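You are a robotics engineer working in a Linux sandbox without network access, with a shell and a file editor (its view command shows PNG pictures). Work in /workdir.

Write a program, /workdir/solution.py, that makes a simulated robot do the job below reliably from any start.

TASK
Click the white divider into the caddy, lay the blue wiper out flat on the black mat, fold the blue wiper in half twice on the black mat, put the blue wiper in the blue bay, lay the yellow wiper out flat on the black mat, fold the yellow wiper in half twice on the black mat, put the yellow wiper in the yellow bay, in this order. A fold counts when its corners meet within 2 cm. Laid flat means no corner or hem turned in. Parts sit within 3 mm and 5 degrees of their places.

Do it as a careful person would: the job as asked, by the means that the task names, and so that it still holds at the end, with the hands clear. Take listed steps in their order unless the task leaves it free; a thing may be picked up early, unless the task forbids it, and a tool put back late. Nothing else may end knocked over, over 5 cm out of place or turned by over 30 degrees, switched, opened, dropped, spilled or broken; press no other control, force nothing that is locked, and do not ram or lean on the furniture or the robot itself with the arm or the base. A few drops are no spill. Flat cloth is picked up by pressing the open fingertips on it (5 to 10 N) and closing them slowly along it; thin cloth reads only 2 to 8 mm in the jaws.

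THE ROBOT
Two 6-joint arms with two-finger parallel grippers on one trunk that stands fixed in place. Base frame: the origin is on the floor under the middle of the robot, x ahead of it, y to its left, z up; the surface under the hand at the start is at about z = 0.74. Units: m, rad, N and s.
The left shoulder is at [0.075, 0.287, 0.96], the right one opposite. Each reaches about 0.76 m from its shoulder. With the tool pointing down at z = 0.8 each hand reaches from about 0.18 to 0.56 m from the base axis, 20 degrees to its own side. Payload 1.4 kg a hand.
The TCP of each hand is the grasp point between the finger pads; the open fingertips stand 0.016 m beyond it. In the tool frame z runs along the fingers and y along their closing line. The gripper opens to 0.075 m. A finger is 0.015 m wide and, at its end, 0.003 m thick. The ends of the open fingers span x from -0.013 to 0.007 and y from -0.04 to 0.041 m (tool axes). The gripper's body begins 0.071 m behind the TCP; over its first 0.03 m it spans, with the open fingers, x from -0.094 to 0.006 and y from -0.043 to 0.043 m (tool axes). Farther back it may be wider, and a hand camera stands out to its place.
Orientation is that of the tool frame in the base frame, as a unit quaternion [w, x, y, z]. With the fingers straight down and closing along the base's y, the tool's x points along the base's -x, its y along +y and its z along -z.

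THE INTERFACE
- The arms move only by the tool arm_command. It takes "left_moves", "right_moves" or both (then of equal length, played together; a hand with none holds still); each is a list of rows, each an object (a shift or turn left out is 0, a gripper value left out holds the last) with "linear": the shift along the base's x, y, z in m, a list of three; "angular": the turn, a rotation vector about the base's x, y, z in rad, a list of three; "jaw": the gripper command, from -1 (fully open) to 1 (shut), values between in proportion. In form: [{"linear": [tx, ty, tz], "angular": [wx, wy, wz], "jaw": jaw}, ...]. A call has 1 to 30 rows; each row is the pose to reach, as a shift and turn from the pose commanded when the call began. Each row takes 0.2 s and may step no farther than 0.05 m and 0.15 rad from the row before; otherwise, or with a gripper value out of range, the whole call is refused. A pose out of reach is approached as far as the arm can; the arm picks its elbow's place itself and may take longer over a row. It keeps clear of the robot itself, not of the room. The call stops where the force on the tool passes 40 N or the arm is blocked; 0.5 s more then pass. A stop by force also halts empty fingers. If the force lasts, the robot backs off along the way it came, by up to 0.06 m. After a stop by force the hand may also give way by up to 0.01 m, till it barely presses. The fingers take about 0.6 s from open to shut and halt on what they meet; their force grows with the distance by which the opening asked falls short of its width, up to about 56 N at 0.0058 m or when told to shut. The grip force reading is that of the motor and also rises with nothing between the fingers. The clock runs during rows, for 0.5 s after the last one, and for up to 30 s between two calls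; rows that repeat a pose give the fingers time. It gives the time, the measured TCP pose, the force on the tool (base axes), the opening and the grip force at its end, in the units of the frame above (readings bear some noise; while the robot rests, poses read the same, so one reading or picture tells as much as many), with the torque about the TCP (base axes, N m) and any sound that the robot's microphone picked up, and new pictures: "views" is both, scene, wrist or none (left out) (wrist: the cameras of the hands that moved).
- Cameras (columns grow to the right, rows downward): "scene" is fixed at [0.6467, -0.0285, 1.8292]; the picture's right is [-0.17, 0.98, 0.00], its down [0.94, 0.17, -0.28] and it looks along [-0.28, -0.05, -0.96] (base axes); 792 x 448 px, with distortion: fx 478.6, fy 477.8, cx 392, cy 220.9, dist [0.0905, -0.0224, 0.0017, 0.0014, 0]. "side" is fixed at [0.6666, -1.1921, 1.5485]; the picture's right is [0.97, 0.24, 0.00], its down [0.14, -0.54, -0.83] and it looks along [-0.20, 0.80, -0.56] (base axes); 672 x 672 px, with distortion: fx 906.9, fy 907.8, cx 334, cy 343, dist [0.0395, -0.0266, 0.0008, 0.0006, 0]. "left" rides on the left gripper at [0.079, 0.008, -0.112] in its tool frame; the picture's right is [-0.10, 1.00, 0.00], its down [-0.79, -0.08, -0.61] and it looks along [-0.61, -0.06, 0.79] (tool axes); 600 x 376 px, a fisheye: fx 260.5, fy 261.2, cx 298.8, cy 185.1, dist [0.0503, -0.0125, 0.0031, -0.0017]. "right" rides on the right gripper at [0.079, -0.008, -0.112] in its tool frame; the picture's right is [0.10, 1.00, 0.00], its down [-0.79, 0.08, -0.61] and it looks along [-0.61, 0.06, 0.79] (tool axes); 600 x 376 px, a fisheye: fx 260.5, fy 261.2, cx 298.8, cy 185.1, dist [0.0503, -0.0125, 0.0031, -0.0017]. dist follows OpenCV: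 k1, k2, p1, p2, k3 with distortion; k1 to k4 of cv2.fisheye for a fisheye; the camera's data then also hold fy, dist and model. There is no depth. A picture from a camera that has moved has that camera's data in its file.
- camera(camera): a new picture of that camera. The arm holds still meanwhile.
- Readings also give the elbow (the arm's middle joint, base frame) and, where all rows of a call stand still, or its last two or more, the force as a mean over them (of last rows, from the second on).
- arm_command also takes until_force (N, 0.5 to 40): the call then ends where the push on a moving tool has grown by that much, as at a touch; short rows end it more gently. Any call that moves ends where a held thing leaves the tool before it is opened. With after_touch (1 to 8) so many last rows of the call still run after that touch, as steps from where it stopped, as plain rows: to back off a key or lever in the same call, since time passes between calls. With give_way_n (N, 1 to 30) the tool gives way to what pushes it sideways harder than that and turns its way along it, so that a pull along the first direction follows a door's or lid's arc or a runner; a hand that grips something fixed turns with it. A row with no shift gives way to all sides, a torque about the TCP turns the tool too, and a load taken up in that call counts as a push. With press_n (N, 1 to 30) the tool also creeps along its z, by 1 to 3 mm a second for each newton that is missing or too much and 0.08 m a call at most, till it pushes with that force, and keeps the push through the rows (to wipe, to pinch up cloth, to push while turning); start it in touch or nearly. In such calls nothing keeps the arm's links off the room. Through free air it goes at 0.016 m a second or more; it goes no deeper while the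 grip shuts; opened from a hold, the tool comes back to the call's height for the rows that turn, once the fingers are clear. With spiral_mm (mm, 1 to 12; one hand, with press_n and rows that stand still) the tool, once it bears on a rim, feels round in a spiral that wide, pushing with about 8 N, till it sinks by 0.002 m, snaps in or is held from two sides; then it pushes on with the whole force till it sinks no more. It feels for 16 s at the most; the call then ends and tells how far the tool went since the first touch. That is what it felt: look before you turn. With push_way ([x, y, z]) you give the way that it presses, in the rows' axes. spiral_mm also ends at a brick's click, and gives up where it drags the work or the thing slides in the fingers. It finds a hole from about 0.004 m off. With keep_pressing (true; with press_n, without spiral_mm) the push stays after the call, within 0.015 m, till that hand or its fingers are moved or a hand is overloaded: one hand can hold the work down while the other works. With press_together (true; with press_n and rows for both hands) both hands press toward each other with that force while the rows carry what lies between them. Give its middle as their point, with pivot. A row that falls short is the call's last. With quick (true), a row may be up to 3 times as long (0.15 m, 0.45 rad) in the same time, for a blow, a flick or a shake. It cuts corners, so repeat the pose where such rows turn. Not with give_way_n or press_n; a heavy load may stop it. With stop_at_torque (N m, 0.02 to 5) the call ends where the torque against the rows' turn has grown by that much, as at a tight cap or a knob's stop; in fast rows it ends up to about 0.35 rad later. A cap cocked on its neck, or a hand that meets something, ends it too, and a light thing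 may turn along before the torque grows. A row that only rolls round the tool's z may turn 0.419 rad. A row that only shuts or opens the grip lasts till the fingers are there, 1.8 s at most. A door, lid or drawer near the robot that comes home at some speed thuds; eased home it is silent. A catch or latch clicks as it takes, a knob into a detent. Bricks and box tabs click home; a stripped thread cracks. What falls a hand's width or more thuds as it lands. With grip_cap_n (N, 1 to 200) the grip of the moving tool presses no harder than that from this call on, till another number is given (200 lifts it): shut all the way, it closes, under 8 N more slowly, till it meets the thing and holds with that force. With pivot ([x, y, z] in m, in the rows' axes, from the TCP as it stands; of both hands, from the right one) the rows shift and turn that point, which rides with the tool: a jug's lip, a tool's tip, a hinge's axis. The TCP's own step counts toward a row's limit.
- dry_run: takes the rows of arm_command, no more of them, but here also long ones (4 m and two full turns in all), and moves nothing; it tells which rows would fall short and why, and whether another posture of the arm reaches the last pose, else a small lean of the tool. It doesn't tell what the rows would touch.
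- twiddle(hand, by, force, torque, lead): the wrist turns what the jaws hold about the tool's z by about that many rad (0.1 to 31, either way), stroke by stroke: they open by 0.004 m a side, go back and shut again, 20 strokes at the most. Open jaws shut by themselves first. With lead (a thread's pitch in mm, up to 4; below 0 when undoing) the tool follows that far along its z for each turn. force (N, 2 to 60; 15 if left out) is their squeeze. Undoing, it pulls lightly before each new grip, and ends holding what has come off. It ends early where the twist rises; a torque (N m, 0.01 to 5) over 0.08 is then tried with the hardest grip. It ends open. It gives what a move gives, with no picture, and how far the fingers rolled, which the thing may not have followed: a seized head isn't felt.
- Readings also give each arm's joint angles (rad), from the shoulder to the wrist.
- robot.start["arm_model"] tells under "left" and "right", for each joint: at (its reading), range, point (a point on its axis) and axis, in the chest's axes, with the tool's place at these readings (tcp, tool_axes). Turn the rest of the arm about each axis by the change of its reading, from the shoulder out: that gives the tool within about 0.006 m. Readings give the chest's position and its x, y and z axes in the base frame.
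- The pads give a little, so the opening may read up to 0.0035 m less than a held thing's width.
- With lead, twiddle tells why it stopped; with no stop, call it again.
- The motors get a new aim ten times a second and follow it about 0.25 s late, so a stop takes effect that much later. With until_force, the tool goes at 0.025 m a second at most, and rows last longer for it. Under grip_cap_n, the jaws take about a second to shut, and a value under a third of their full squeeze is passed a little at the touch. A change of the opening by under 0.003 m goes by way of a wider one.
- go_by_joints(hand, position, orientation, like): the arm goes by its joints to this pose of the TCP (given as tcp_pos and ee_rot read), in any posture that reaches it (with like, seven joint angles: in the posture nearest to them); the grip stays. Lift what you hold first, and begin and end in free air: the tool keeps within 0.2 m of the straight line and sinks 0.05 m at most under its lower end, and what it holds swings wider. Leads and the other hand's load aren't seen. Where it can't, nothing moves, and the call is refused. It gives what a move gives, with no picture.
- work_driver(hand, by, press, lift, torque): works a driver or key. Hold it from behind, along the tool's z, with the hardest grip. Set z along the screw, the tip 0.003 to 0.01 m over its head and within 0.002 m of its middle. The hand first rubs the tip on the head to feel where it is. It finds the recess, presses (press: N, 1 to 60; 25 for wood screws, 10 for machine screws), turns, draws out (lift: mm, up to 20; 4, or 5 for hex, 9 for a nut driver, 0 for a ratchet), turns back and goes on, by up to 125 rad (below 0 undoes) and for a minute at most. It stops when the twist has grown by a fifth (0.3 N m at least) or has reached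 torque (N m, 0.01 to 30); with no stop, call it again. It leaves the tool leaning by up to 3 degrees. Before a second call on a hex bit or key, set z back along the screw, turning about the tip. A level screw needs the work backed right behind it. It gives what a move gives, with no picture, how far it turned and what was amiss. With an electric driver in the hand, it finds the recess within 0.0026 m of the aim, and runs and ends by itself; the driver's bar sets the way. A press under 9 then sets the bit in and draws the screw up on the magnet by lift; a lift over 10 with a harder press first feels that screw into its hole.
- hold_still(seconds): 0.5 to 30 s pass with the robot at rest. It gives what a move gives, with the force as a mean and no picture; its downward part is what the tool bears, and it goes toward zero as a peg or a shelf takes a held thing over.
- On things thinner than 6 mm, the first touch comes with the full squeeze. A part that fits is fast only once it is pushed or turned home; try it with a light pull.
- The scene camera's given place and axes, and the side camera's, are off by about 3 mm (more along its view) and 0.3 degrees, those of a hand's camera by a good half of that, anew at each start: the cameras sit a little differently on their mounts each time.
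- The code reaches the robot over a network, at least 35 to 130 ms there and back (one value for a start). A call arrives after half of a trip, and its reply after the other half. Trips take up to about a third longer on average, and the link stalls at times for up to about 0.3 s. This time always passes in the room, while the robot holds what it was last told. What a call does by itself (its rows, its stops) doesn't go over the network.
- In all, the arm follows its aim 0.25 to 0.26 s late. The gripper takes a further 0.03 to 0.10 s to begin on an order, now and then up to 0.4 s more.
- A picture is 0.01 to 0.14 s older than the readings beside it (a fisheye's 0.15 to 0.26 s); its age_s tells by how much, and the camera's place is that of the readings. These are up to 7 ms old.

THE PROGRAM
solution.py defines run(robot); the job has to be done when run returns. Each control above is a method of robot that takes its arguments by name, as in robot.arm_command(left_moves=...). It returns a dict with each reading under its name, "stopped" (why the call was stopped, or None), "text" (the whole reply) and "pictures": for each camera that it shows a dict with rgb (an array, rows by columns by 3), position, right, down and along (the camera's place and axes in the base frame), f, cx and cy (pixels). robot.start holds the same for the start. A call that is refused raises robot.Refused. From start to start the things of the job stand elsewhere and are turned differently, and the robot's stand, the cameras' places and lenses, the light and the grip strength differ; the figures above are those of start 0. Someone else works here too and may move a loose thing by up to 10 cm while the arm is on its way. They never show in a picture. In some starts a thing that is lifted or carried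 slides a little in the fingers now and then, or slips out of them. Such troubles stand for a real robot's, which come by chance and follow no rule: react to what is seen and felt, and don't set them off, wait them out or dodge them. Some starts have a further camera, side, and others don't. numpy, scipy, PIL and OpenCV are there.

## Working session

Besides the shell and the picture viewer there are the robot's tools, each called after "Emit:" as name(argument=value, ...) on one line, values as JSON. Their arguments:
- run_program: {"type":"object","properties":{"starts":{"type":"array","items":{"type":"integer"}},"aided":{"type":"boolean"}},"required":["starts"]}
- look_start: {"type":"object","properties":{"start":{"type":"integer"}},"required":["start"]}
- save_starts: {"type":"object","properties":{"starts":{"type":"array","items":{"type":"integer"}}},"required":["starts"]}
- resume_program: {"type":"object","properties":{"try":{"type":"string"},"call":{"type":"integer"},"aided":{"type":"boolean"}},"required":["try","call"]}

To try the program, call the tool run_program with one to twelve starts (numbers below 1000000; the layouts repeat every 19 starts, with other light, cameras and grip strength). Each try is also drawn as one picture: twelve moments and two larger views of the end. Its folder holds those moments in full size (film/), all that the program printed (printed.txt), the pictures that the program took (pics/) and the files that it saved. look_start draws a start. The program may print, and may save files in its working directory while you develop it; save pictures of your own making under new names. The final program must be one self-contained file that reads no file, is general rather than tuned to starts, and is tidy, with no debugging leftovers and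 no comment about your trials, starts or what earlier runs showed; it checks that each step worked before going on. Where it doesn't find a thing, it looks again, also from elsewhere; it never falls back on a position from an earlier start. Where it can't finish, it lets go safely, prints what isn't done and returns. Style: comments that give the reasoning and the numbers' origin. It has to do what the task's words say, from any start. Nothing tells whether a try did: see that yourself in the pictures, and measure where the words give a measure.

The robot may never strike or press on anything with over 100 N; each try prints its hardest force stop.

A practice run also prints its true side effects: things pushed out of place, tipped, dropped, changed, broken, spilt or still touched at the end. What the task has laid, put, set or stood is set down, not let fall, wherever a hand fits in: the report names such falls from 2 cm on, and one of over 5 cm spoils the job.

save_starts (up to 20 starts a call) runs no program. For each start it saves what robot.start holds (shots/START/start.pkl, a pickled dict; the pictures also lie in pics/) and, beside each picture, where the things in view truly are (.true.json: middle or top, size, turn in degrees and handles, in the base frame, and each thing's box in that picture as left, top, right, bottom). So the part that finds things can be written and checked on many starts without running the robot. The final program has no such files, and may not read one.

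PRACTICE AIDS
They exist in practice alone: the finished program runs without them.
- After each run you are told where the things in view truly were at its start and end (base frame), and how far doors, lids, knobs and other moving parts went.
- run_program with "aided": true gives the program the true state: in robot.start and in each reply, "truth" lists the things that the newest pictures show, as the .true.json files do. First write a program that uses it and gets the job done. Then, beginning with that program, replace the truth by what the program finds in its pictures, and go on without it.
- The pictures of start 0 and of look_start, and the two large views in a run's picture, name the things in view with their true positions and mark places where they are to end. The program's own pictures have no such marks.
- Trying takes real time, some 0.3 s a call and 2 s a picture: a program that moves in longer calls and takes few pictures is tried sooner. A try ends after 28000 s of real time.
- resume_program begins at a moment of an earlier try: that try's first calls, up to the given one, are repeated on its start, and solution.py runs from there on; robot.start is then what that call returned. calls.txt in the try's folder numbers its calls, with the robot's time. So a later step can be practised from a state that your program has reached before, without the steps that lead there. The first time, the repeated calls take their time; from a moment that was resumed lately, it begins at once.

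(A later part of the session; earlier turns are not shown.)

```bash
cd /workdir && cat parts/10_geometry.py parts/20_landmarks.py parts/30_arms.py
```

```text
import itertools
import re

import cv2
import numpy as np
from scipy.ndimage import binary_fill_holes, gaussian_filter1d, maximum_filter1d
from scipy.spatial.transform import Rotation

# ----------------------------------------------------------------------------------------------
# Geometry and cameras. Lengths are in m; headings and tilts are in degrees.
# ----------------------------------------------------------------------------------------------

TABLE_Z = 0.74  # from the robot's description
UP = np.array([0.0, 0.0, 1.0])
norm = np.linalg.norm


class Trouble(Exception):
    """A step could not be done."""


def need(result, otherwise):
    """Pass a result on, or end the step where there is none."""
    if result is None or result is False or result is np.False_:
        raise Trouble(otherwise)
    return result


def listed(item):
    return item if isinstance(item, list) else [item]


def wrap(angle, period=360):
    return (angle + period / 2) % period - period / 2


def heading(v):
    return np.degrees(np.arctan2(v[1], v[0]))


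def toward(angle):
    return np.array([np.cos(np.radians(angle)), np.sin(np.radians(angle)), 0.0])


def spun(v, angle):
    return Rotation.from_euler("z", angle, degrees=True).apply(v)


def unit(v):
    return np.asarray(v, float) / (norm(v) + 1e-12)


def at(point, z):
    return np.array([point[0], point[1], z])


def mix(a, b, share):
    return a + (b - a) * share


def rectangle(middle, length, width, angle):
    """Corners, anticlockwise, of a level rectangle whose length lies along the heading."""
    u, v = toward(angle) * length / 2, toward(angle + 90) * width / 2
    return middle + np.array([-u - v, u - v, u + v, v - u])


def depth_inside(polygon, points):
    """How far each point lies inside a convex anticlockwise polygon (below 0: outside)."""
    a = np.asarray(polygon)[:, :2]
    along = np.roll(a, -1, axis=0) - a
    inward = np.column_stack([-along[:, 1], along[:, 0]]) / norm(along, axis=1)[:, None]
    return (np.asarray(points)[..., :2] @ inward.T - (a * inward).sum(1)).min(-1)


def project(cam, points):
    """Pixels of points in the base frame, by OpenCV's two lens models."""
    d = np.asarray(points, float) - cam["position"]
    x, y, z = d @ cam["right"], d @ cam["down"], d @ cam["along"]
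    k = cam.get("dist", np.zeros(5))
    if cam.get("model") == "fisheye":
        r = np.hypot(x, y) + 1e-12
        t = np.arctan2(r, z)
        t2 = t * t
        s = t * (1 + t2 * (k[0] + t2 * (k[1] + t2 * (k[2] + t2 * k[3])))) / r
        u, v = x * s, y * s
    else:
        a, b = x / z, y / z
        r2 = a * a + b * b
        s = 1 + r2 * (k[0] + r2 * (k[1] + r2 * k[4]))
        u = a * s + 2 * k[2] * a * b + k[3] * (r2 + 2 * a * a)
        v = b * s + k[2] * (r2 + 2 * b * b) + 2 * k[3] * a * b
    return np.stack([cam["f"] * u + cam["cx"], cam.get("fy", cam["f"]) * v + cam["cy"]], -1)


def sample(image, pixels):
    pixels = pixels.astype(np.float32)
    return cv2.remap(image, pixels[..., 0], pixels[..., 1], cv2.INTER_LINEAR)


def displaced(cam, error, pivot):
    """The camera turned by the rotation vector error[:3] about pivot and shifted by error[3:]."""
    turn = Rotation.from_rotvec(error[:3]).as_matrix()
    axes = {name: turn @ cam[name] for name in ("right", "down", "along")}
    return dict(cam, position=pivot + turn @ (cam["position"] - pivot) + error[3:], **axes)


class TopView:
    """A picture redrawn on a level plane: rows run along the base's x, columns along its y."""

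    def __init__(self, cam, low, high, z, pitch):
        self.low, self.z, self.pitch = np.asarray(low[:2], float), z, pitch
        self.points = self.grid(low, high, z, pitch)
        pixels = project(cam, self.points)
        self.rgb = sample(cam["rgb"].astype(np.float32), pixels)
        self.seen = sample(cam["clear"].astype(np.float32), pixels) > 0.99
        self.seen &= (self.points - cam["position"]) @ cam["along"] > 0

    @staticmethod
    def grid(low, high, z, pitch):
        x, y = np.meshgrid(np.arange(low[0], high[0], pitch), np.arange(low[1], high[1], pitch),
                           indexing="ij")
        return np.stack([x, y, np.full_like(x, z)], -1)

    def place(self, cells):
        """Base-frame points of OpenCV (column, row) cells."""
        xy = self.low + np.reshape(cells, (-1, 2))[:, ::-1] * self.pitch
        return np.column_stack([xy, np.full(len(xy), self.z)])

    def cell(self, points):
        return ((np.asarray(points)[..., :2] - self.low) / self.pitch)[..., ::-1]


# ----------------------------------------------------------------------------------------------
# Straight edges as landmarks. The hand is truly some degrees and millimetres from where it is
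# read, so its camera is located by the borders of the mat, the table top and the bay labels.
# ----------------------------------------------------------------------------------------------

GREEN_EDGE, LABEL_EDGE = 0, 1  # what lies on an edge's bright side


def greenish(rgb, in_glare=0.02):
    """Where the table top shows. Ratios of channels stay the same in shade, but pale in glare."""
    log = np.log(rgb + 6)
    green = log[..., 1] - (log[..., 0] + log[..., 2]) / 2  # table about 0.2, grey things 0
    least = np.interp(rgb[..., 1], [130, 200], [0.08, in_glare])
    return (green > least) & (np.abs(log[..., 0] - log[..., 2] + 0.08) < 0.42)


def coloured(rgb):
    """Where something is strongly blue or yellow."""
    return np.abs(np.log((rgb[..., 0] + 6) / (rgb[..., 2] + 6))) > 0.55


def edge_points(polygon, bright_inside, kind, step):
    """Rows of (point, direction to the bright side, kind) round an anticlockwise polygon."""
    rows = []
    for a, b in zip(polygon, np.roll(polygon, -1, axis=0)):
        along = unit(b - a)
        bright = np.cross(UP, along) * (1 if bright_inside else -1)
        rows += [[*(a + along * s), *bright, kind]
                 for s in np.arange(step, norm(b - a) - step / 2, step)]
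    return np.array(rows)


def edge_layers(cam):
    """Brightness, is table green, is strongly coloured, is not hidden."""
    rgb = cv2.GaussianBlur(cam["rgb"].astype(np.float32), (0, 0), 0.7)
    soft = cv2.GaussianBlur(rgb, (0, 0), 1.0)
    return np.dstack([rgb.max(-1), greenish(soft), coloured(soft), cam["clear"]])


def match_edges(cam, layers, edges, reach):
    """Seek each edge point up to reach pixels across its edge: indices, pixels, normals."""
    points, bright = edges[:, :3], edges[:, 3:6]
    pixel = project(cam, points)
    along = project(cam, points + 0.001 * np.cross(bright, UP)) - pixel
    normal = along[:, ::-1] * [-1, 1] / (norm(along, axis=1)[:, None] + 1e-12)
    per_mm = ((project(cam, points + 0.001 * bright) - pixel) * normal).sum(1)
    normal *= np.sign(per_mm)[:, None]
    shown = ((pixel > 3) & (pixel < np.array(layers.shape[1::-1]) - 4)).all(1)
    ahead = (points - cam["position"]) @ cam["along"] > 0.02
    index = np.flatnonzero(shown & ahead & (np.abs(per_mm) > 0.1))
    if not len(index):
        return index, pixel[index], normal[index]
    steps = np.arange(-reach - 4, reach + 4.01, 0.5)
    line = sample(layers, pixel[index, None] + steps[:, None] * normal[index, None])
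    k = 7  # the two sides are read 3.5 pixels from the edge, outside the lens's blur
    steps, here, light, dark = steps[k:-k], line[:, k:-k], line[:, 2 * k:], line[:, :-2 * k]
    slope = line[:, k + 1:1 - k, 0] - line[:, k - 1:-1 - k, 0]
    good = (light[..., 3] > 0.99) & (dark[..., 3] > 0.99) & (dark[..., 1:3] < 0.5).all(-1)
    good &= light[..., 0] + 4 > 1.2 * (dark[..., 0] + 4)
    label = (light[..., 2] > 0.5) | (light[..., 0] > 200)  # coloured, or bleached by glare
    good &= np.where(edges[index, 6, None] == GREEN_EDGE, light[..., 1] > 0.5, label)
    good[:, 1:-1] &= (slope[:, 1:-1] >= slope[:, :-2]) & (slope[:, 1:-1] > slope[:, 2:])
    good[:, [0, -1]] = False
    score = good * slope / (here[..., 0] + 10) * np.exp(-0.5 * (steps / reach) ** 2)
    row = np.flatnonzero(score.max(1) > 0.03)
    peak, index = score.argmax(1)[row], index[row]
    a, b, c = (slope[row, peak + i] for i in (-1, 0, 1))
    offset = steps[peak] + 0.25 * (a - c) / (a - 2 * b + c - 1e-9)
    return index, pixel[index] + offset[:, None] * normal[index], normal[index]


def fit_edges(cam_of, layers, edges, guess, spread, reaches):
    """Robustly fit the parameters x of cam_of(x), narrowing the search from round to round.

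    spread is the covariance of the guess. Gives x, the information that the picture alone
    holds about x, and the indices of the edge points that fit within a pixel.
    """
    x, prior = guess.copy(), np.linalg.inv(spread)
    for reach in reaches:
        index, pixel, normal = match_edges(cam_of(x), layers, edges, reach)
        if len(index) < 6:
            return guess, np.zeros_like(prior), index[:0]

        def miss(v):
            return ((project(cam_of(v), edges[index, :3]) - pixel) * normal).sum(1)

        now, step = miss(x), np.zeros(len(x))
        slope = np.column_stack([(miss(x + 1e-4 * e) - now) / 1e-4 for e in np.eye(len(x))])
        for scale in reach / np.array([2, 3, 5, 7, 7]):
            left = now + slope @ step
            weight = 1 / (1 + (left / scale) ** 2) / (2 * scale) ** 2
            information = slope.T @ (slope * weight[:, None])
            step -= np.linalg.solve(information + prior,
                                    slope.T @ (weight * left) + prior @ (x + step - guess))
        x = x + step
    return x, information, index[np.abs(miss(x)) < 1]


# ----------------------------------------------------------------------------------------------
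# The arms. A pose is (place of the fingertips, orientation of the tool).
# ----------------------------------------------------------------------------------------------

HANDS = ("left", "right")
SIDE = {"left": 1, "right": -1}
TIP = np.array([-0.003, 0.0, 0.016])  # middle of the fingers' ends, from the TCP, in tool axes
OPEN = 0.075
POINT_DOWN = Rotation.from_matrix(np.diag([-1.0, 1.0, -1.0]))
# Link lengths and joint ranges, read off robot.start["arm_model"].
SHOULDER_OUT, SHOULDER_Z, UPPER_ARM, FOREARM, WRIST_LINK = 0.02, 0.96, 0.264, 0.2522, 0.074
WRIST_FROM_TCP = np.array([-0.0442, 0.0, -0.1665])
MOST_TWIST = 104  # the wrist rolls by 118 degrees either way; leaning the tool uses up the rest
# The hand's camera hangs under a tool that leans outward: at this tilt it clears the table by 2 cm.
LOW_TILT = 38
TRAVEL_Z = TABLE_Z + 0.075  # the divider and a crumpled wiper stand up to 66 mm high


def tool(yaw, tilt=0.0, roll=0.0):
    """Fingers down and closing across the heading yaw.

    Their tips lean that way by tilt, and the wrist to the left of it by roll.
    """
    return Rotation.from_euler("ZXY", [yaw, -roll, -tilt], degrees=True) * POINT_DOWN


def lean(turn, way, angle):
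    """The orientation with the wrist swung toward the heading way."""
    return Rotation.from_rotvec(toward(way + 90) * np.radians(angle)) * turn


def tool_angles(turn):
    """The yaw, tilt and roll from which tool() makes this orientation."""
    yaw, roll, tilt = (turn * POINT_DOWN).as_euler("ZXY", degrees=True)
    return yaw, -tilt, -roll


def hands_apart(poses):
    """Whether two grippers keep clear, each taken as 6 cm balls round body, camera and wrist."""
    balls = np.array([(-0.055, 0, -0.09), (0, 0, -0.09), (0.06, 0, -0.115), WRIST_FROM_TCP])
    one, other = (tip + turn.apply(balls - TIP) for tip, turn in poses)
    return norm(one[:, None] - other, axis=-1).min() > 0.12


class Hand:
    """One arm's reach, and what its camera has shown about the error of its readings."""

    # The error (rotation vector, shift) is taken as offsets of the six joints, plus the scene
    # camera's own offset, plus a part that changes over a hand's width, plus the gears' play.
    JOINT_SPREAD = np.radians([1.5, 2.5, 3.5, 4.0, 1.5, 2.5]) ** 2
    FRAME_SPREAD = np.diag([0.006] * 3 + [0.006] * 3) ** 2
    LOCAL_SPREAD = np.diag([0.005] * 3 + [0.002] * 3) ** 2
    PLAY_SPREAD = np.diag([0.003] * 3 + [0.0015] * 3) ** 2

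    def __init__(self, name, start):
        self.name = name
        self.base = at(start["arm_model"][name]["point"][0], SHOULDER_Z)
        self.sightings, self.weights = [], []

    def posture(self, tip, turn):
        """Inverse kinematics: least room to a joint's end (rad), the joints' axes and places."""
        axes = turn.as_matrix()
        wrist = tip + axes @ (WRIST_FROM_TCP - TIP)
        out = unit(at(wrist - self.base, 0))
        across = np.array([-out[1], out[0], 0.0])
        pitch = np.arctan2(axes[:, 2] @ out, axes[2, 2]) % (2 * np.pi)
        shoulder = self.base + SHOULDER_OUT * out
        knuckle = wrist - WRIST_LINK * (np.sin(pitch) * out + np.cos(pitch) * UP)
        span = knuckle - shoulder
        cosine = (span @ span - UPPER_ARM ** 2 - FOREARM ** 2) / (2 * UPPER_ARM * FOREARM)
        bend = np.arccos(min(max(cosine, -1), 1))
        lift = np.arctan2(span @ out, span[2]) - np.arctan2(FOREARM * np.sin(bend),
                                                            UPPER_ARM + FOREARM * np.cos(bend))
        elbow = shoulder + UPPER_ARM * (np.sin(lift) * out + np.cos(lift) * UP)
        swing = np.sin(pitch) * UP - np.cos(pitch) * out
        # The elbow reads 0.24 rad when straight; it is kept 0.3 rad short of that singularity.
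        room = min(bend - 0.3, 2.814 - bend, 2.059 - lift, 1.535 + lift,
                   1.535 - abs(pitch - lift - bend - 0.24),
                   2.059 - np.arccos(min(max(-axes[:, 0] @ swing, -1), 1)))
        return (room, np.array([UP, across, across, across, swing, axes[:, 2]]),
                np.array([self.base, shoulder, elbow, knuckle, wrist, wrist]))

    def bearing(self, point):
        return heading(point - self.base)

    def least_tilt(self, tip, yaw, least=0):
        """The least tilt with which the fingertips reach a place, or None."""
        if self.bearing(tip) * SIDE[self.name] < -57:
            return None  # farther across, the forearm would meet the trunk
        if abs(yaw - self.bearing(tip)) > MOST_TWIST:
            return None
        most = min(80, LOW_TILT + 250 * max(tip[2] - TABLE_Z - 0.01, 0))
        error = self.error(tip, tool(yaw, least))
        read_tip, undo = tip - error[3:], Rotation.from_rotvec(-error[:3])
        for tilt in np.arange(min(least, most), most + 1, 2):
            if self.posture(read_tip, undo * tool(yaw, tilt))[0] > 0.13:
                return tilt
        return None

    def pose(self, tip, yaw, least=0):
        tilt = self.least_tilt(tip, yaw, least)
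        return tip, tool(yaw, max(least, LOW_TILT) if tilt is None else tilt)

    def leaning(self, tip, turn):
        """The pose with its fingertips leant outward just as far as the reach needs."""
        axis = toward(self.bearing(tip) - 90)
        for angle in np.radians(np.arange(0, 62, 2)):
            pose = tip, Rotation.from_rotvec(angle * axis) * turn
            if self.posture(*self.corrected(pose, -1))[0] > 0.13:
                break
        return pose

    def _features(self, tip, turn):
        _, axes, places = self.posture(tip, turn)
        jacobian = np.hstack([axes, np.cross(axes, tip - places)]).T
        return jacobian, np.concatenate([tip / 0.12, turn.as_matrix().ravel() / 1.2])

    def _kinship(self, a, b):
        near = np.exp(-0.5 * np.sum((a[1] - b[1]) ** 2))
        return (a[0] * self.JOINT_SPREAD) @ b[0].T + self.FRAME_SPREAD + near * self.LOCAL_SPREAD

    def error(self, tip, turn):
        """The expected error of the readings at a pose (Gaussian process regression)."""
        if not self.sightings:
            return np.zeros(6)
        here = self._features(tip, turn)
        error = sum(self._kinship(here, s[0]) @ w for s, w in zip(self.sightings, self.weights))
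        # The play stays as last seen so long as the hand has hardly moved.
        still = np.exp(-0.5 * np.sum((here[1] - self.sightings[-1][0][1]) ** 2) / 0.6 ** 2)
        return error + still * self.PLAY_SPREAD @ self.weights[-1]

    def learn(self, tip, turn, error, spread):
        self.sightings = self.sightings[-19:] + [(self._features(tip, turn), error, spread)]
        matrix = np.block([[self._kinship(a[0], b[0]) + (a is b) * (a[2] + self.PLAY_SPREAD)
                            for b in self.sightings] for a in self.sightings])
        errors = np.concatenate([s[1] for s in self.sightings])
        self.weights = np.linalg.solve(matrix, errors).reshape(-1, 6)

    def corrected(self, pose, sign):
        """From a read pose to the true one (sign 1), or back (sign -1)."""
        error = sign * self.error(*pose)
        return pose[0] + error[3:], Rotation.from_rotvec(error[:3]) * pose[1]


class Arms:
    """Moves the hands to true poses and gives pictures with true camera places."""

    def __init__(self, robot):
        self.robot, self.reply = robot, robot.start
        self.hand = {name: Hand(name, robot.start) for name in HANDS}
        self.commanded = {name: self.read(name) for name in HANDS}
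        self.landmarks = self.grey_patch = None
        self.tint = {}

    def read(self, name):
        w, x, y, z = self.reply[name + "_ee_rot"]
        turn = Rotation.from_quat([x, y, z, w])
        return self.reply[name + "_tcp_pos"] + turn.apply(TIP), turn

    def where(self, name):
        return self.hand[name].corrected(self.read(name), 1)

    def gap(self, name):
        return self.reply[name + "_finger_gap"]

    def squeeze(self, name):
        return self.reply[name + "_grasp_force"]

    def heard(self):
        return self.reply["text"].partition("heard:")[2].partition("\n")[0]

    def push(self, name):
        """How hard the hand bears on what is under it."""
        return self.reply.get(name + "_mean force", self.reply[name + "_force"])[2]

    def play(self, rows, views=None, **options):
        """Play each hand's rows of (fingertips, orientation, opening), given as they are read.

        Tells whether all of them were reached.
        """
        if "press_n" in options:
            options["push_way"] = [0, 0, -1]  # along leaning fingers it would skid
        while all(rows.values()):
            call = dict(options)
            for name in rows:
                tip, turn = self.commanded[name]
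                moves = call[name + "_moves"] = []
                for to, to_turn, gap in rows[name][:30]:
                    shift = to - to_turn.apply(TIP) - tip + turn.apply(TIP)
                    moves.append({"linear": shift.tolist(),
                                  "angular": (to_turn * turn.inv()).as_rotvec().tolist()})
                    if gap is not None:
                        moves[-1]["jaw"] = float(np.clip(1 - 2 * gap / OPEN, -1, 1))
                    self.commanded[name] = to, to_turn
                if views and len(rows[name]) <= 30:
                    call["views"] = views
            self.reply = self.robot.arm_command(**call)
            text = self.reply["text"]
            short = bool(self.reply["stopped"]) or "out of reach" in text
            if short or "press_n" in options:
                self.settle(rows)
            # Cloth that only settles in the jaws stops a call too; the caller checks its grip.
            stirred = re.search(r"stopped in row (\d+).*left the tool", text)
            if short and not stirred:
                return False
            rows = {name: r[int(stirred[1]) if stirred else 30:] for name, r in rows.items()}
            if stirred and all(rows.values()):  # the arm was behind its rows when it stopped
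                bridge = self.rows_through({name: r[0][:2] for name, r in rows.items()}, 0.2, None)
                rows = {name: bridge[name][:-1] + rows[name] for name in rows}
        return True

    def rows_through(self, ways, speed, gap):
        rows, last = {name: [] for name in ways}, dict(self.commanded)
        gaps = gap if isinstance(gap, dict) else dict.fromkeys(ways, gap)
        for stage in zip(*map(listed, ways.values())):
            goal = dict(zip(ways, stage))
            shift = {name: goal[name][0] - last[name][0] for name in ways}
            swing = {name: (goal[name][1] * last[name][1].inv()).as_rotvec() for name in ways}
            # A row lasts 0.2 s and may turn 0.15 rad.
            count = max(int(max(norm(shift[name]) / (0.2 * speed), norm(swing[name]) / 0.12))
                        for name in ways) + 1
            for name, share in itertools.product(ways, np.arange(1, count + 1) / count):
                rows[name].append((last[name][0] + share * shift[name],
                                   Rotation.from_rotvec(share * swing[name]) * last[name][1],
                                   gaps[name]))
            last = goal
        return rows

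    def move(self, ways, **options):
        """Move hands together through true poses: ways holds a pose or a list for each hand."""
        return self.glide({name: [self.hand[name].corrected(pose, -1) for pose in listed(way)]
                           for name, way in ways.items()}, **options)

    def glide(self, ways, speed=0.15, gap=None, rest=0, **options):
        """The same for poses as they are read; rest rows at the end let the arm catch up."""
        rows = self.rows_through(ways, speed, gap)
        if options.get("views"):
            rest = max(rest, 3)  # the arm and the picture are each a quarter of a second late
        return self.play({name: r + r[-1:] * rest for name, r in rows.items()}, **options)

    def travel(self, goals, **options):
        """Go to poses in arcs round the shoulders, high enough to pass over everything."""
        ways = {}
        for name, (goal, goal_turn) in goals.items():
            hand, ends = self.hand[name], (self.where(name), (goal, goal_turn))
            floor = TRAVEL_Z if norm((goal - ends[0][0])[:2]) > 0.03 else 0
            ends = np.array([(hand.bearing(tip), norm((tip - hand.base)[:2]), max(tip[2], floor),
                              *tool_angles(turn)) for tip, turn in ends])
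            ends[:, 3] = ends[:, 0] + np.clip(wrap(ends[:, 3] - ends[:, 0]), -MOST_TWIST, MOST_TWIST)
            ways[name] = [hand.leaning(at(hand.base + radius * toward(bearing), z), tool(*turn))
                          for bearing, radius, z, *turn in np.linspace(*ends, 5)]
            ways[name].append((goal, goal_turn))
        done = self.move(ways, speed=0.22, rest=1, **options)
        self.settle(goals)
        return done

    def untangle(self, name, tip, turn):
        """Let the robot find its own way to a pose, where a straight one has failed."""
        try:
            self.reply = self.robot.go_by_joints(hand=name, position=(tip - turn.apply(TIP)).tolist(),
                                                 orientation=np.roll(turn.as_quat(), 1).tolist())
        except self.robot.Refused as refusal:
            print(f"The {name} arm finds no way: {refusal}")
        self.settle([name])

    def stay(self, names, gaps, **options):
        """Hold the pose for one row for each opening in gaps (None leaves the fingers be)."""
        return self.play({name: [(*self.commanded[name], gap) for gap in gaps] for name in names},
                         **options)

    def rise(self, names, height, **options):
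        """Lift straight up, leaning the tool only where the reach needs it."""
        poses = {name: self.where(name) for name in names}
        done = self.move({name: self.hand[name].leaning(tip + height * UP, turn)
                          for name, (tip, turn) in poses.items()}, **options)
        self.settle(names)
        return done

    def settle(self, names):
        """In free air the arm rests where it is told: this sheds what pressing left unknown."""
        self.commanded.update({name: self.read(name) for name in names})

    def picture(self, camera):
        """The picture that came with the last move, or a new one, without its colour cast."""
        cam = self.reply["pictures"].pop(camera, None)
        cam = dict(cam or self.robot.camera(camera=camera)["pictures"][camera])
        cam["clear"] = np.ones(cam["rgb"].shape[:2], bool)
        if camera in HANDS:
            cam["clear"] = clear_of_gripper(cam, *self.read(camera), self.gap(camera))
        if camera not in self.tint and self.grey_patch is not None:
            seen = sample(cam["rgb"] * cam["clear"][..., None], project(cam, self.grey_patch))
            grey = seen[(seen.min(-1) > 25) & (seen.min(-1) > 0.7 * seen.max(-1))]
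            if len(grey) > 400:
                self.tint[camera] = np.float32(grey.mean() / grey.mean(0))
        cam["rgb"] = cam["rgb"] * self.tint.get(camera, np.ones(3, np.float32))
        return cam

    def look(self, name, landmarks=None):
        """A picture of the hand's camera at its true place; the hand learns from it."""
        cam, hand, (tip, turn) = self.picture(name), self.hand[name], self.read(name)
        guess = hand.error(tip, turn)
        edges = (landmarks or self.landmarks)(displaced(cam, guess, tip)["position"])
        # Unseen, the hand may be 6 degrees (30 pixels) off; later, a degree or two.
        angle, shift, reaches = 0.06, 0.012, (30, 20, 10, 5, 3, 3)
        if len(hand.sightings) > 1:
            angle, shift, reaches = 0.015, 0.006, (12, 7, 4, 3)
        error, information, fitted = fit_edges(lambda x: displaced(cam, x, tip), edge_layers(cam),
                                               edges, guess,
                                               np.diag([angle] * 3 + [shift] * 3) ** 2, reaches)
        if len(fitted) >= 35:
            hand.learn(tip, turn, error, np.linalg.inv(information / 2 + np.eye(6) * 100))
        cam["located"] = len(fitted) >= 100
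        if not cam["located"]:
            error = hand.error(tip, turn)
        cam["hand"] = tip + error[3:], Rotation.from_rotvec(error[:3]) * turn
        return displaced(cam, error, tip)


def clear_of_gripper(cam, tip, turn, gap):
    """The pixels of a hand's camera that lie inside its image circle and beside the gripper."""
    g = gap / 2
    # Hulls, in tool axes, that just cover a finger and the gripper's body in the picture.
    finger = np.array([(0.004, g - 0.001, 0.018), (0.004, g + 0.005, 0.018),
                       (0.008, g + 0.013, -0.03), (0.012, g + 0.021, -0.068),
                       (0.004, g + 0.02, -0.082), (-0.055, g - 0.002, -0.068),
                       (0.008, g - 0.001, -0.068)])
    body = [(0.008, s * y, z) for s in (1, -1)
            for y, z in ((0.044, -0.071), (0, -0.071), (0.04, -0.095), (0.03, -0.125))]
    clear = np.zeros(cam["rgb"].shape[:2], np.uint8)
    cv2.circle(clear, (round(cam["cx"]), round(cam["cy"])), clear.shape[1] // 2 - 2, 1, -1)
    for solid in (finger, finger * [1, -1, 1], body):
        pixels = project(cam, tip + turn.apply(solid - TIP))
        cv2.fillConvexPoly(clear, cv2.convexHull(pixels.astype(np.int32)), 0)
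    return clear > 0
```

```bash
cd /workdir && cat parts/40_bench.py parts/50_divider.py parts/60_outline.py
```

```text
# ----------------------------------------------------------------------------------------------
# The rigid things on the bench. Their sizes were measured on the parts themselves.
# ----------------------------------------------------------------------------------------------

MAT_SIZE, MAT_Z = (0.43, 0.40), TABLE_Z + 0.003
CADDY_SIZE, CADDY_FLOOR_Z, CADDY_RIM_Z = (0.374, 0.184), TABLE_Z + 0.004, TABLE_Z + 0.036
LABEL_SIZE, LABEL_Z = (0.15, 0.15), TABLE_Z + 0.007  # one on each bay's floor
BAYS = {"blue": -0.096, "yellow": 0.096}  # from the caddy's middle along its length
BENCH_LOW, BENCH_HIGH = (0.1, -0.85), (1.0, 0.8)  # a little more than the two arms can reach
PARKED = {name: (np.array([0.11, 0.57 * SIDE[name], 0.93]), tool(65 * SIDE[name]))
          for name in HANDS}  # beside the robot, where no arm hides the bench


def seek(view, score, angles):
    """Place, heading and value of the best match of a pattern of rectangles.

    score(mean) gives the pattern's value at each cell, where mean(image, size, ahead, aside)
    is the image's mean over a rectangle that lies so far from the cell in the pattern's axes.
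    """
    def mean(image, size, ahead=0.0, aside=0.0):
        cells = int(np.hypot(abs(ahead) + size[0] / 2, abs(aside) + size[1] / 2) / view.pitch) + 1
        x, y = np.mgrid[-cells:cells + 1, -cells:cells + 1] * view.pitch
        c, s, _ = toward(angle)
        inside = np.minimum(size[0] / 2 - np.abs(c * x + s * y - ahead),
                            size[1] / 2 - np.abs(c * y - s * x - aside))
        kernel = np.clip(inside / view.pitch + 0.5, 0, 1)
        return cv2.filter2D(image.astype(np.float32), -1, kernel / kernel.sum())

    best = (None, None, -np.inf)
    for angle in angles:
        value = score(mean)
        cell = np.unravel_index(value.argmax(), value.shape)
        if value[cell] > best[2]:
            best = (view.points[cell], float(angle), float(value[cell]))
    return best


def morph(mask, operation, cells):
    disc = cv2.getStructuringElement(cv2.MORPH_ELLIPSE, (2 * cells + 1,) * 2)
    return cv2.morphologyEx(mask.astype(np.uint8), operation, disc) > 0


def fit_level(cam, edges, middle, reaches=(6, 4, 3, 2)):
    """How far edges must be shifted and turned about middle to fit, and how many then do."""
    def cam_of(x):
        return displaced(cam, -np.array([0, 0, x[2], x[0], x[1], 0]), middle + at(x, 0))

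    x, _, fitted = fit_edges(cam_of, edge_layers(cam), edges, np.zeros(3),
                             np.diag([0.02, 0.02, 0.1]) ** 2, reaches)
    return at(x, 0), np.degrees(x[2]), fitted


class Bench:
    """Where the table top, the mat and the caddy are."""

    def __init__(self, cam):
        view = TopView(cam, BENCH_LOW, BENCH_HIGH, MAT_Z, 0.005)
        green = morph(greenish(view.rgb, 0.06) & view.seen, cv2.MORPH_OPEN, 2)
        if green.sum() * view.pitch ** 2 < 0.1:
            raise Trouble("the table top is not in view")
        dark = (view.rgb.max(-1) < 0.65 * np.median(view.rgb[green, 1])) & view.seen
        dark = np.where(coloured(view.rgb), 0.7, dark)  # a wiper may be lying on it
        rim = np.add(MAT_SIZE, 0.1)
        middle, angle, _ = seek(view, lambda mean: mean(dark, MAT_SIZE) + 2 * mean(green, rim)
                                - 2 * mean(green, MAT_SIZE), range(-90, 90, 3))
        shift, turn, fitted = fit_level(cam, self._mat_edges(middle, angle), middle)
        if len(fitted) < 80:  # of about 200 points round the mat
            raise Trouble("the mat is not in view")
        self.mat, self.mat_angle = middle + shift, angle + turn
        self.mat_outline = rectangle(self.mat, *MAT_SIZE, self.mat_angle)
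        self.table, table_edges = self._table(cam, view.points, green)
        self.fixed_edges = np.vstack([self._mat_edges(self.mat, self.mat_angle), *table_edges])
        self.caddy = self.caddy_angle = None
        self.empty_bays = list(BAYS)

    @staticmethod
    def _mat_edges(middle, angle):
        return edge_points(rectangle(middle, *MAT_SIZE, angle), False, GREEN_EDGE, 0.008)

    @staticmethod
    def _table(cam, points, green):
        """The outline of the table that the robot faces, and those of its sides that show."""
        spans = [values[counts > 0.25 * counts.max()][[0, -1]] for values, counts in
                 ((points[:, 0, 0], green.sum(1)), (points[0, :, 1], green.sum(0)))]
        outline = rectangle(at(np.mean(spans, 1), TABLE_Z), *np.ptp(spans, axis=1), 0)
        edges, sides = edge_points(outline, True, GREEN_EDGE, 0.015), []
        for quarter in range(4):
            side = edges[edges[:, 3:6] @ toward(90 * quarter) > 0.9]
            pivot = side[:, :3].mean(0)
            shift, turn, fitted = fit_level(cam, side, pivot)
            spin = Rotation.from_euler("z", turn, degrees=True)
            side[:, :3] = pivot + shift + spin.apply(side[:, :3] - pivot)
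            if len(fitted) >= 20:
                sides.append(side[fitted.min():fitted.max() + 1])
        return outline, sides

    def caddy_edges(self, middle, angle, eye):
        """The caddy's outline and its labels' borders, so far as the walls let eye see them."""
        middle = at(middle, LABEL_Z)
        walls = edge_points(rectangle(middle, *CADDY_SIZE, angle), False, GREEN_EDGE, 0.008)
        from_outside = ((eye - walls[:, :3]) * walls[:, 3:6]).sum(1) > 0
        walls[:, 2] = np.where(from_outside, TABLE_Z, CADDY_RIM_Z)
        bare = [middle + BAYS[colour] * toward(angle) for colour in self.empty_bays]
        labels = np.reshape([edge_points(rectangle(label, *LABEL_SIZE, angle), True, LABEL_EDGE, 0.005)
                             for label in bare], (-1, walls.shape[1]))
        at_rim = mix(labels[:, :3], eye, (CADDY_RIM_Z - LABEL_Z) / (eye[2] - LABEL_Z))
        in_sight = depth_inside(rectangle(middle, *CADDY_SIZE, angle), at_rim) > 0.007
        return np.vstack([walls, labels[in_sight]])

    def find_caddy(self, cam):
        """The caddy is a frame of dark walls round two labels; it heads to the yellow one."""
        view = TopView(cam, BENCH_LOW, BENCH_HIGH, mix(TABLE_Z, CADDY_RIM_Z, 0.5), 0.005)
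        light = np.log(view.rgb.max(-1) + 20)
        light[~view.seen] = np.median(light[view.seen])
        length, width = CADDY_SIZE

        def frame(mean):
            def wall(size, ahead, aside):
                inner, on, outer = (mean(light, size, ahead + d * np.sign(ahead),
                                         aside + d * np.sign(aside)) for d in (-0.04, -0.004, 0.02))
                return np.clip(np.minimum(inner, outer) - on, 0, 0.5)
            return sum(wall((0.008, 0.12), s * length / 2, 0) + wall((0.3, 0.008), 0, s * width / 2)
                       for s in (1, -1)) / 2

        middle, angle, value = seek(view, frame, range(-90, 90, 3))
        if value < 0.6:  # four plain walls give 1
            raise Trouble("the caddy is not in view")
        middle = at(middle, CADDY_FLOOR_Z)
        warmth = (view.rgb[..., 0] - view.rgb[..., 2]) * np.sign((view.points - middle)
                                                                 @ toward(angle))
        if warmth[depth_inside(rectangle(middle, *CADDY_SIZE, angle), view.points) > 0].sum() < 0:
            angle = wrap(angle + 180)
        shift, turn, _ = fit_level(cam, self.caddy_edges(middle, angle, cam["position"]), middle)
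        self.caddy, self.caddy_angle = middle + shift, angle + turn

    def caddy_outline(self):
        return rectangle(self.caddy, *CADDY_SIZE, self.caddy_angle)

    def bay(self, colour):
        return self.caddy + toward(self.caddy_angle) * BAYS[colour]

    def ground(self, point):
        if depth_inside(self.caddy_outline(), point) > 0:
            return LABEL_Z
        return MAT_Z if depth_inside(self.mat_outline, point) > 0 else TABLE_Z

    def caddy_landmarks(self, eye):
        return self.caddy_edges(self.caddy, self.caddy_angle, eye)

    def landmarks(self, eye):
        return np.vstack([self.fixed_edges, self.caddy_landmarks(eye)])


class Workplace:
    """The arms together with what they know of the bench."""

    def __init__(self, robot):
        self.arms = Arms(robot)
        self.bench = Bench(self.overview())
        self.arms.grey_patch = TopView.grid(self.bench.mat - 0.14, self.bench.mat + 0.14, MAT_Z,
                                            0.005)
        cam = self.overview()  # now without its colour cast
        self.bench = Bench(cam)
        self.bench.find_caddy(cam)
        self.arms.landmarks = self.bench.landmarks

    def park(self, names=HANDS, views=None):
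        away = {name: PARKED[name] for name in names
                if norm(self.arms.where(name)[0] - PARKED[name][0]) > 0.05}
        if away and not self.arms.travel(away, views=views):
            for name, pose in away.items():
                if not self.arms.travel({name: pose}):
                    self.arms.untangle(name, *pose)

    def overview(self):
        self.park(views="scene")
        return self.arms.picture("scene")

    def viewpoints(self, name):
        """Pictures in which to seek a thing: the scene camera's, then a hand's from high up."""
        yield self.overview()
        for yaw in (0, -45 * SIDE[name], 30 * SIDE[name]):
            tip = at(self.arms.hand[name].base + 0.3 * toward(yaw), TABLE_Z + 0.2)
            self.arms.travel({name: (tip, tool(yaw))}, gap=OPEN, views="wrist")
            yield self.arms.look(name)


# ----------------------------------------------------------------------------------------------
# The divider: a 3 mm plate on two feet, with a grip bar on the middle of its upper edge.
# ----------------------------------------------------------------------------------------------

PLATE_HEIGHT, BAR_HEIGHT, FOOT_OFFSET = 0.054, 0.062, 0.055


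def whiteness(rgb):
    """Higher on the divider, even in the hand's shadow, than on the table or the mat."""
    red, green, blue = np.moveaxis(np.log(rgb + 15), -1, 0)
    return green + 2 * np.minimum(red - green, 0.05) - 2 * np.maximum(np.abs(red - blue) - 0.3, 0)


def find_bar(cam, bench, ruled_out=()):
    """The top of the standing divider's 80 by 14 mm bar and its heading, or None."""
    def streak(view):
        white = whiteness(view.rgb)
        free = morph(view.seen, cv2.MORPH_ERODE, round(0.012 / view.pitch))
        free &= ~morph(coloured(view.rgb), cv2.MORPH_DILATE, round(0.006 / view.pitch))
        free &= depth_inside(bench.table, view.points) > 0.04
        free &= depth_inside(bench.caddy_outline(), view.points) < 0  # its lettering would match
        for place in ruled_out:
            free &= norm(view.points - place, axis=-1) > 0.04

        def score(mean):
            sides = [mean(white, (0.018, 0.003), ahead, 0.004 * side)
                     - mean(white, (0.018, 0.005), ahead, 0.012 * side)
                     for ahead in (-0.029, -0.01, 0.01, 0.029) for side in (1, -1)]
            ends = [sum(mean(white, (0.01, 0.003), 0.033 * end, 0.004 * side)
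                        - mean(white, (0.008, 0.003), 0.044 * end, 0.005 * side)
                        for side in (1, -1)) / 2 for end in (1, -1)]
            return free * np.maximum(sides + 2 * ends, 0).prod(0) ** (1 / 12)
        return score

    view = TopView(cam, BENCH_LOW, BENCH_HIGH, TABLE_Z + BAR_HEIGHT - 0.001, 0.003)
    top, angle, _ = seek(view, streak(view), range(-90, 90, 9))
    view = TopView(cam, top - 0.07, top + 0.07, top[2], 0.001)
    top, angle, contrast = seek(view, streak(view), angle + np.arange(-7, 7.1))
    print("TEST bar", top, angle, contrast)
    return (top, angle) if contrast > 0.2 else None


def find_plate(cam, middle, angle, reach=0.012, least=0.27):
    """The middle of the divider's lower edge and its heading, from a guess at both, or None.

    The rear foot lies straight under the hand's camera, out of the hand's shadow. It tells the
    place along the plate; the plate's upper edge above it tells the place across, and the turn.
    """
    foot = middle - toward(angle) * FOOT_OFFSET
    low, high = (TopView(cam, foot - reach - 0.025, foot + reach + 0.025, foot[2] + z, 0.0004)
                 for z in (0.002, PLATE_HEIGHT))
    white, light = whiteness(low.rgb), np.log(high.rgb[..., 0] + 15)

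    def score(mean):
        lugs = [mean(white, (0.004, 0.005), 0.0055 * end, 0.009 * side)
                - mean(white, (0.004, 0.005), 0.0105 * end, 0.009 * side)
                for end in (1, -1) for side in (1, -1)]
        ridge = [mean(light, (0.016, 0.003), ahead) - mean(light, (0.016, 0.002), ahead, aside)
                 for ahead in (-0.008, 0.008) for aside in (-0.003, 0.003)]
        near = norm((low.points - foot)[..., :2], axis=-1) < reach
        return near * np.maximum(lugs + ridge, 0).prod(0) ** (1 / 8)

    foot, angle, contrast = seek(low, score, angle + np.arange(-6, 6.1, 1))
    print("TEST plate", (at(foot + toward(angle) * FOOT_OFFSET, middle[2]) - middle) * 1e3, angle, contrast)
    return (at(foot + toward(angle) * FOOT_OFFSET, middle[2]), angle) if contrast > least else None


class DividerStep:
    """The right hand stands the divider between the ribs in the middle of the caddy's sides."""

    GRIP_DEPTH = 0.028  # the pads still cover the 16 mm bar after it has slid by a centimetre
    CARRY_HEIGHT = 0.056  # 20 mm over the caddy's rim
    GAP = 0.036

    def __init__(self, work):
        self.work, self.arms, self.bench = work, work.arms, work.bench
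        self.hand = work.arms.hand["right"]
        self.ruled_out = []
        self.in_hand = self.level = None

    def run(self):
        for _ in range(6):
            try:
                self.pick_up(*self.locate())
                self.seat()
                self.let_go()
                return self.check()
            except Trouble as trouble:
                print(f"Divider: {trouble}; starting over.")
                self.put_aside()
        raise Trouble("the divider is not clicked in")

    def locate(self):
        """The middle of the divider's foot and its heading, as seen from close above."""
        self.bench.find_caddy(self.work.overview())
        for cam in self.work.viewpoints("right"):
            found = find_bar(cam, self.bench, self.ruled_out)
            if found:
                break
        top, angle = need(found, "it is nowhere to be seen standing")
        bearing = self.hand.bearing(top)
        found = at(top, self.bench.ground(top)), bearing + wrap(angle - bearing, 180)
        self.ruled_out = self.ruled_out[-1:] + [top]
        for height in (0.05, 0.012):
            over = self.hand.pose(found[0] + (BAR_HEIGHT + height) * UP, found[1])
            need(self.arms.travel({"right": over}, gap=self.GAP, views="wrist"), "out of reach")
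            found = need(find_plate(self.arms.look("right"), *found, 0.018), "it is not there")
        self.ruled_out = []
        return found

    def pick_up(self, foot, angle):
        arms, grip = self.arms, foot + (BAR_HEIGHT - self.GRIP_DEPTH) * UP
        turn = self.hand.pose(grip + self.CARRY_HEIGHT * UP, angle)[1]
        need(arms.move({"right": (grip, turn)}, speed=0.05, rest=1), "the hand was blocked")
        arms.stay(["right"], [0.025, 0.016, 0, 0, 0], views="wrist")
        need(0.01 < arms.gap("right") < 0.017, "the fingers missed its bar")
        cam = arms.look("right")
        foot, angle = find_plate(cam, foot, angle) or (foot, angle)
        tip, turn = cam["hand"]
        self.in_hand = turn.inv().apply(foot - tip)
        self.level = tool(0, tool_angles(turn)[1])
        arms.move({"right": (tip + self.CARRY_HEIGHT * UP, turn)}, speed=0.08, views="wrist")
        self.see_held(arms.look("right"))

    def held_foot(self, pose=None):
        tip, turn = pose or self.arms.where("right")
        return tip + turn.apply(self.in_hand)

    def pose_for(self, foot, angle):
        turn = Rotation.from_euler("z", angle, degrees=True) * self.level
        return foot - turn.apply(self.in_hand), turn

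    def see_held(self, cam):
        """Where the held divider's foot is. Askew by 5 degrees, it would show 4 mm aside."""
        need(self.arms.gap("right") > 0.01, "it slipped out")
        held, angle = self.held_foot(cam["hand"]), tool_angles(cam["hand"][1])[0]
        foot, _ = need(find_plate(cam, held, angle, least=0.15), "it has slid in the fingers")
        slid = (foot - held) @ toward(angle)  # the pads leave it no play across
        need(abs(slid) < 0.005, "it has slid in the fingers")
        return held + slid * toward(angle)

    def seat(self):
        """Line it up by the caddy's own edges, feel for both slots, and press it home."""
        arms, bench = self.arms, self.bench
        goal = at(bench.caddy, CADDY_RIM_Z + 0.014)
        angle = max((wrap(bench.caddy_angle + s) for s in (90, -90)),
                    key=lambda a: self.hand.posture(*self.pose_for(goal, a))[0] - a / 1000)
        high = self.pose_for(at(goal, TABLE_Z + self.CARRY_HEIGHT), angle)
        for _ in range(3):
            need(arms.move({"right": high}, speed=0.1, views="wrist"), "the way was blocked")
            for looks_left in range(5, -1, -1):
                cam = arms.look("right", bench.caddy_landmarks)
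                need(cam["located"], "the caddy is not where it was")
                miss = goal - self.see_held(cam)
                if norm(miss[:2]) < 0.001 or not looks_left:
                    break
                tip, turn = arms.commanded["right"]
                arms.glide({"right": (tip + miss, high[1] * cam["hand"][1].inv() * turn)},
                           views="wrist")
            if self.press_home():
                return
        raise Trouble("it does not go into the slots")

    def press_home(self):
        arms, heard = self.arms, ""
        for rows, options in ((7, dict(press_n=4)), (10, dict(press_n=15, spiral_mm=5))):
            arms.stay(["right"], [None] * rows, **options)
            heard += arms.heard()
        if self.held_foot()[2] > CADDY_FLOOR_Z + 0.012 and not heard:
            return False  # still on the rim, where a harder push would only skew it
        arms.stay(["right"], [None] * 8, press_n=20)
        print("TEST depth", self.held_foot()[2] - CADDY_FLOOR_Z, heard, arms.heard())
        return "snap" in heard + arms.heard() or self.held_foot()[2] < CADDY_FLOOR_Z + 0.001

    def let_go(self):
        """Take the push off first, or the hand would drop as its fingers open."""
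        tip, turn = self.arms.commanded["right"]
        self.arms.play({"right": [(tip + 0.003 * UP, turn, gap)
                                  for gap in (None, None, 0.02, 0.04, 0.04)]})
        self.arms.rise(["right"], 0.045, speed=0.08, views="wrist")
        self.in_hand = None

    def check(self):
        cam = self.arms.look("right", self.bench.caddy_landmarks)
        angle = tool_angles(self.arms.where("right")[1])[0]
        foot, angle = need(find_plate(cam, self.bench.caddy, angle), "it is not in its slots")
        need(norm(foot - self.bench.caddy) < 0.005
             and abs(wrap(angle - self.bench.caddy_angle - 90, 180)) < 5, "it sits askew")

    def put_aside(self):
        """Stand a divider that is still in the hand on the mat, where nothing is in its way."""
        arms = self.arms
        if self.in_hand is not None and arms.gap("right") > 0.01:
            spot = at(mix(self.bench.mat, self.hand.base, 0.2), MAT_Z)
            arms.rise(["right"], TABLE_Z + 0.08 - self.held_foot()[2], speed=0.08, rest=1)
            arms.move({"right": [self.pose_for(spot + z * UP, 0) for z in (0.08, 0.025)]},
                      speed=0.08)
            arms.stay(["right"], [None] * 15, press_n=5)  # this also rights it in the fingers
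        if arms.gap("right") < 0.02:
            self.let_go()


# ----------------------------------------------------------------------------------------------
# Seeing a wiper: a square of stiffish cloth, known by its colour and read by its outline.
# ----------------------------------------------------------------------------------------------

WIPER_SIDE, PLY = 0.285, 0.0025


def hue(view, colour):
    """How much of the colour each point has: in grey levels, and as 1 for cloth, 0 for the mat."""
    red, _, blue = np.moveaxis(cv2.GaussianBlur(view.rgb, (0, 0), 1), -1, 0)
    tint, usual = (blue - red, 0.44) if colour == "blue" else (red - blue, 0.66)
    return tint, tint / (blue + red + 20) / usual


def cloth_mask(view, colour):
    """Where a top view shows the colour, with the border halfway through the lens's blur."""
    tint, share = hue(view, colour)
    rough, blur = share > 0.57, round(0.003 / view.pitch)
    border = morph(rough, cv2.MORPH_GRADIENT, blur)
    full = cv2.dilate(tint, np.ones((2 * blur + 5,) * 2))
    return np.where(border, tint > 0.45 * full, rough) & view.seen


class Corner:
    """A corner of an outline, with the directions in which its two edges leave it."""

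    def __init__(self, points, index):
        # The edges are read from 6 to 24 mm off the corner, where the lens has not rounded them.
        edges = [points[(index + s * np.arange(3, 13)) % len(points)] for s in (1, -1)]
        self.ahead, self.back = (unit(np.polyfit(np.arange(10), e, 1)[0]) for e in edges)
        self.index, self.tip = index, points[index]
        self.angle = (heading(self.back) - heading(self.ahead)) % 360
        self.inward = heading(self.ahead) + self.angle / 2
        normals = np.cross(UP, [self.ahead, self.back])
        offsets = [(e - self.tip) @ n for e, n in zip(edges, normals)]
        beyond = np.linalg.lstsq(normals, np.mean(offsets, 1), rcond=0.2)[0]
        self.tip = self.tip + beyond
        # A corner of the cloth itself is square and pointed; the end of a pleat is round.
        self.doubt = (((self.angle - 90) / 22) ** 2 + (max(norm(beyond) - 0.002, 0) / 0.003) ** 2
                      + (np.std(offsets, 1).max() / 0.0008) ** 2)


class Outline:
    """What shows of a wiper from above."""

    STEP = 0.002

    def __init__(self, view, mask):
        self.view, self.mask = view, mask
        self.share = mask.sum() * (view.pitch / WIPER_SIDE) ** 2  # 1 when it lies flat
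        self.middle = view.points[mask].mean(0)
        self.depth = cv2.distanceTransform(mask.astype(np.uint8), cv2.DIST_L2, 5) * view.pitch
        contours, _ = cv2.findContours(mask.astype(np.uint8), cv2.RETR_EXTERNAL,
                                       cv2.CHAIN_APPROX_NONE)
        ring = gaussian_filter1d(view.place(max(contours, key=len)), 1.5, axis=0, mode="wrap")
        way = np.cumsum(norm(ring - np.roll(ring, 1, axis=0), axis=1))
        self.points = np.column_stack([np.interp(np.arange(0, way[-1], self.STEP), way, axis,
                                                 period=way[-1]) for axis in ring.T])
        ahead, back = (np.roll(self.points, s, axis=0) - self.points for s in (-8, 8))
        self.bend = wrap(heading(ahead.T) - heading(-back.T))  # anticlockwise: above 0 if convex
        peaks = (self.bend == maximum_filter1d(self.bend, 15, mode="wrap")) & (self.bend > 35)
        self.corners = [Corner(self.points, index) for index in np.flatnonzero(peaks)]

    @classmethod
    def find(cls, cam, bench, colour):
        """The wiper-sized patch of the colour nearest to the mat, outside the caddy, or None."""
        low, high = BENCH_LOW, BENCH_HIGH
        for pitch in (0.003, 0.001):
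            view = TopView(cam, low, high, MAT_Z + PLY, pitch)
            mask = cloth_mask(view, colour) & (depth_inside(bench.caddy_outline(), view.points) < 0)
            _, labels = cv2.connectedComponents(morph(mask, cv2.MORPH_OPEN, 2).astype(np.uint8))
            shares = np.bincount(labels.ravel())[1:] * (pitch / WIPER_SIDE) ** 2
            sized = 1 + np.flatnonzero((shares > 0.08) & (shares < 1.2))
            distances = [norm(view.points[labels == label].mean(0) - bench.mat) for label in sized]
            if min(distances, default=1) > 0.6:  # beyond that, it is somebody else's cloth
                return None
            patch = labels == sized[np.argmin(distances)]
            low, high = view.points[patch].min(0) - 0.06, view.points[patch].max(0) + 0.06
        return cls(view, binary_fill_holes(patch))

    def hems(self):
        """(doubt, corner, next corner) for stretches that may be a whole hem, likeliest first."""
        found = []
        for first, second in itertools.permutations(self.corners, 2):
            steps = (second.index - first.index) % len(self.points)
            short = WIPER_SIDE - steps * self.STEP  # waves take up some of its length
            if -0.03 < short < 0.15:
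                bend = np.roll(self.bend, -first.index)[10:steps - 9]
                kinks = (min(bend.min(), 0) / 30) ** 2 + (max(bend.max(), 0) / 60) ** 2
                found.append((first.doubt + second.doubt + kinks + (short / 0.06) ** 2,
                              first, second))
        return sorted(found, key=lambda hem: hem[0])


class Quad:
    """The four-cornered figure that a spread or folded wiper's outline makes.

    Its corners run anticlockwise: near right, far right, far left, near left.
    """

    def __init__(self, outline):
        points = outline.points
        middle, size, angle = cv2.minAreaRect(points[:, :2].astype(np.float32))
        corners = np.roll(rectangle(at(middle, points[0, 2]), *size, angle),
                          round(angle / 90), axis=0)
        for _ in range(2):
            corners = np.array([meeting(points, corner, corners[[i - 1, i - 3]] - corner,
                                        (0.022, 0.07))  # far enough off to skip a turned-in tip
                                for i, corner in enumerate(corners)])
        self.corners, self.middle = corners, corners.mean(0)
        edges = np.roll(corners, -1, axis=0) - corners
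        self.sides = norm(edges, axis=1)
        self.shear = (norm(corners[2] - corners[0]) - norm(corners[3] - corners[1])) / 2 ** 0.5
        self.angle = np.average(wrap(heading(edges.T) - [0, 90, 180, 270]), weights=self.sides)
        apart = norm(points[:, None] - corners, axis=-1)
        self.outs = self.angle + np.array([-135, -45, 45, 135])
        outs = np.array([toward(out) for out in self.outs])
        reach, aside = points @ outs.T, points @ np.cross(UP, outs).T
        # The outline's width 5 mm short of each tip: 15 mm with blur, twice that if turned in.
        self.bluntness = np.ma.array(aside, mask=reach < reach.max(0) - 0.005).ptp(0).filled()
        self.waviness = np.abs(depth_inside(corners, points[apart.min(1) > 0.025])).max(initial=0)


def meeting(points, corner, ways, span):
    """Where two edges meet that leave about corner in these directions, read over span from it."""
    normals, offsets = [], []
    for along in map(unit, ways):
        across = np.cross(UP, along)
        s, t = (points - corner) @ along, (points - corner) @ across
        near = (s > span[0]) & (s < span[1]) & (np.abs(t) < 0.8 * s)
        slope, offset = np.polyfit(s[near], t[near], 1) if near.sum() > 9 else (0, 0)
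        normals.append(across - np.clip(slope, -0.5, 0.5) * along)
        offsets.append(offset)
    return corner + np.linalg.lstsq(normals, offsets, rcond=None)[0]


def corner_in(cam, colour, guess, out):
    """The tip of the cloth's corner that points in the heading out, within 6 cm of guess."""
    view = TopView(cam, guess - 0.06, guess + 0.06, MAT_Z + PLY, 0.001)
    _, share = hue(view, colour)  # in a hand's shadow it falls to a third
    points = view.points[morph((share > 0.33) & view.seen, cv2.MORPH_OPEN, 1)]
    need(len(points) > 100, "it has been moved")
    return points[np.argsort(points @ toward(out))[-3:]].mean(0)
```

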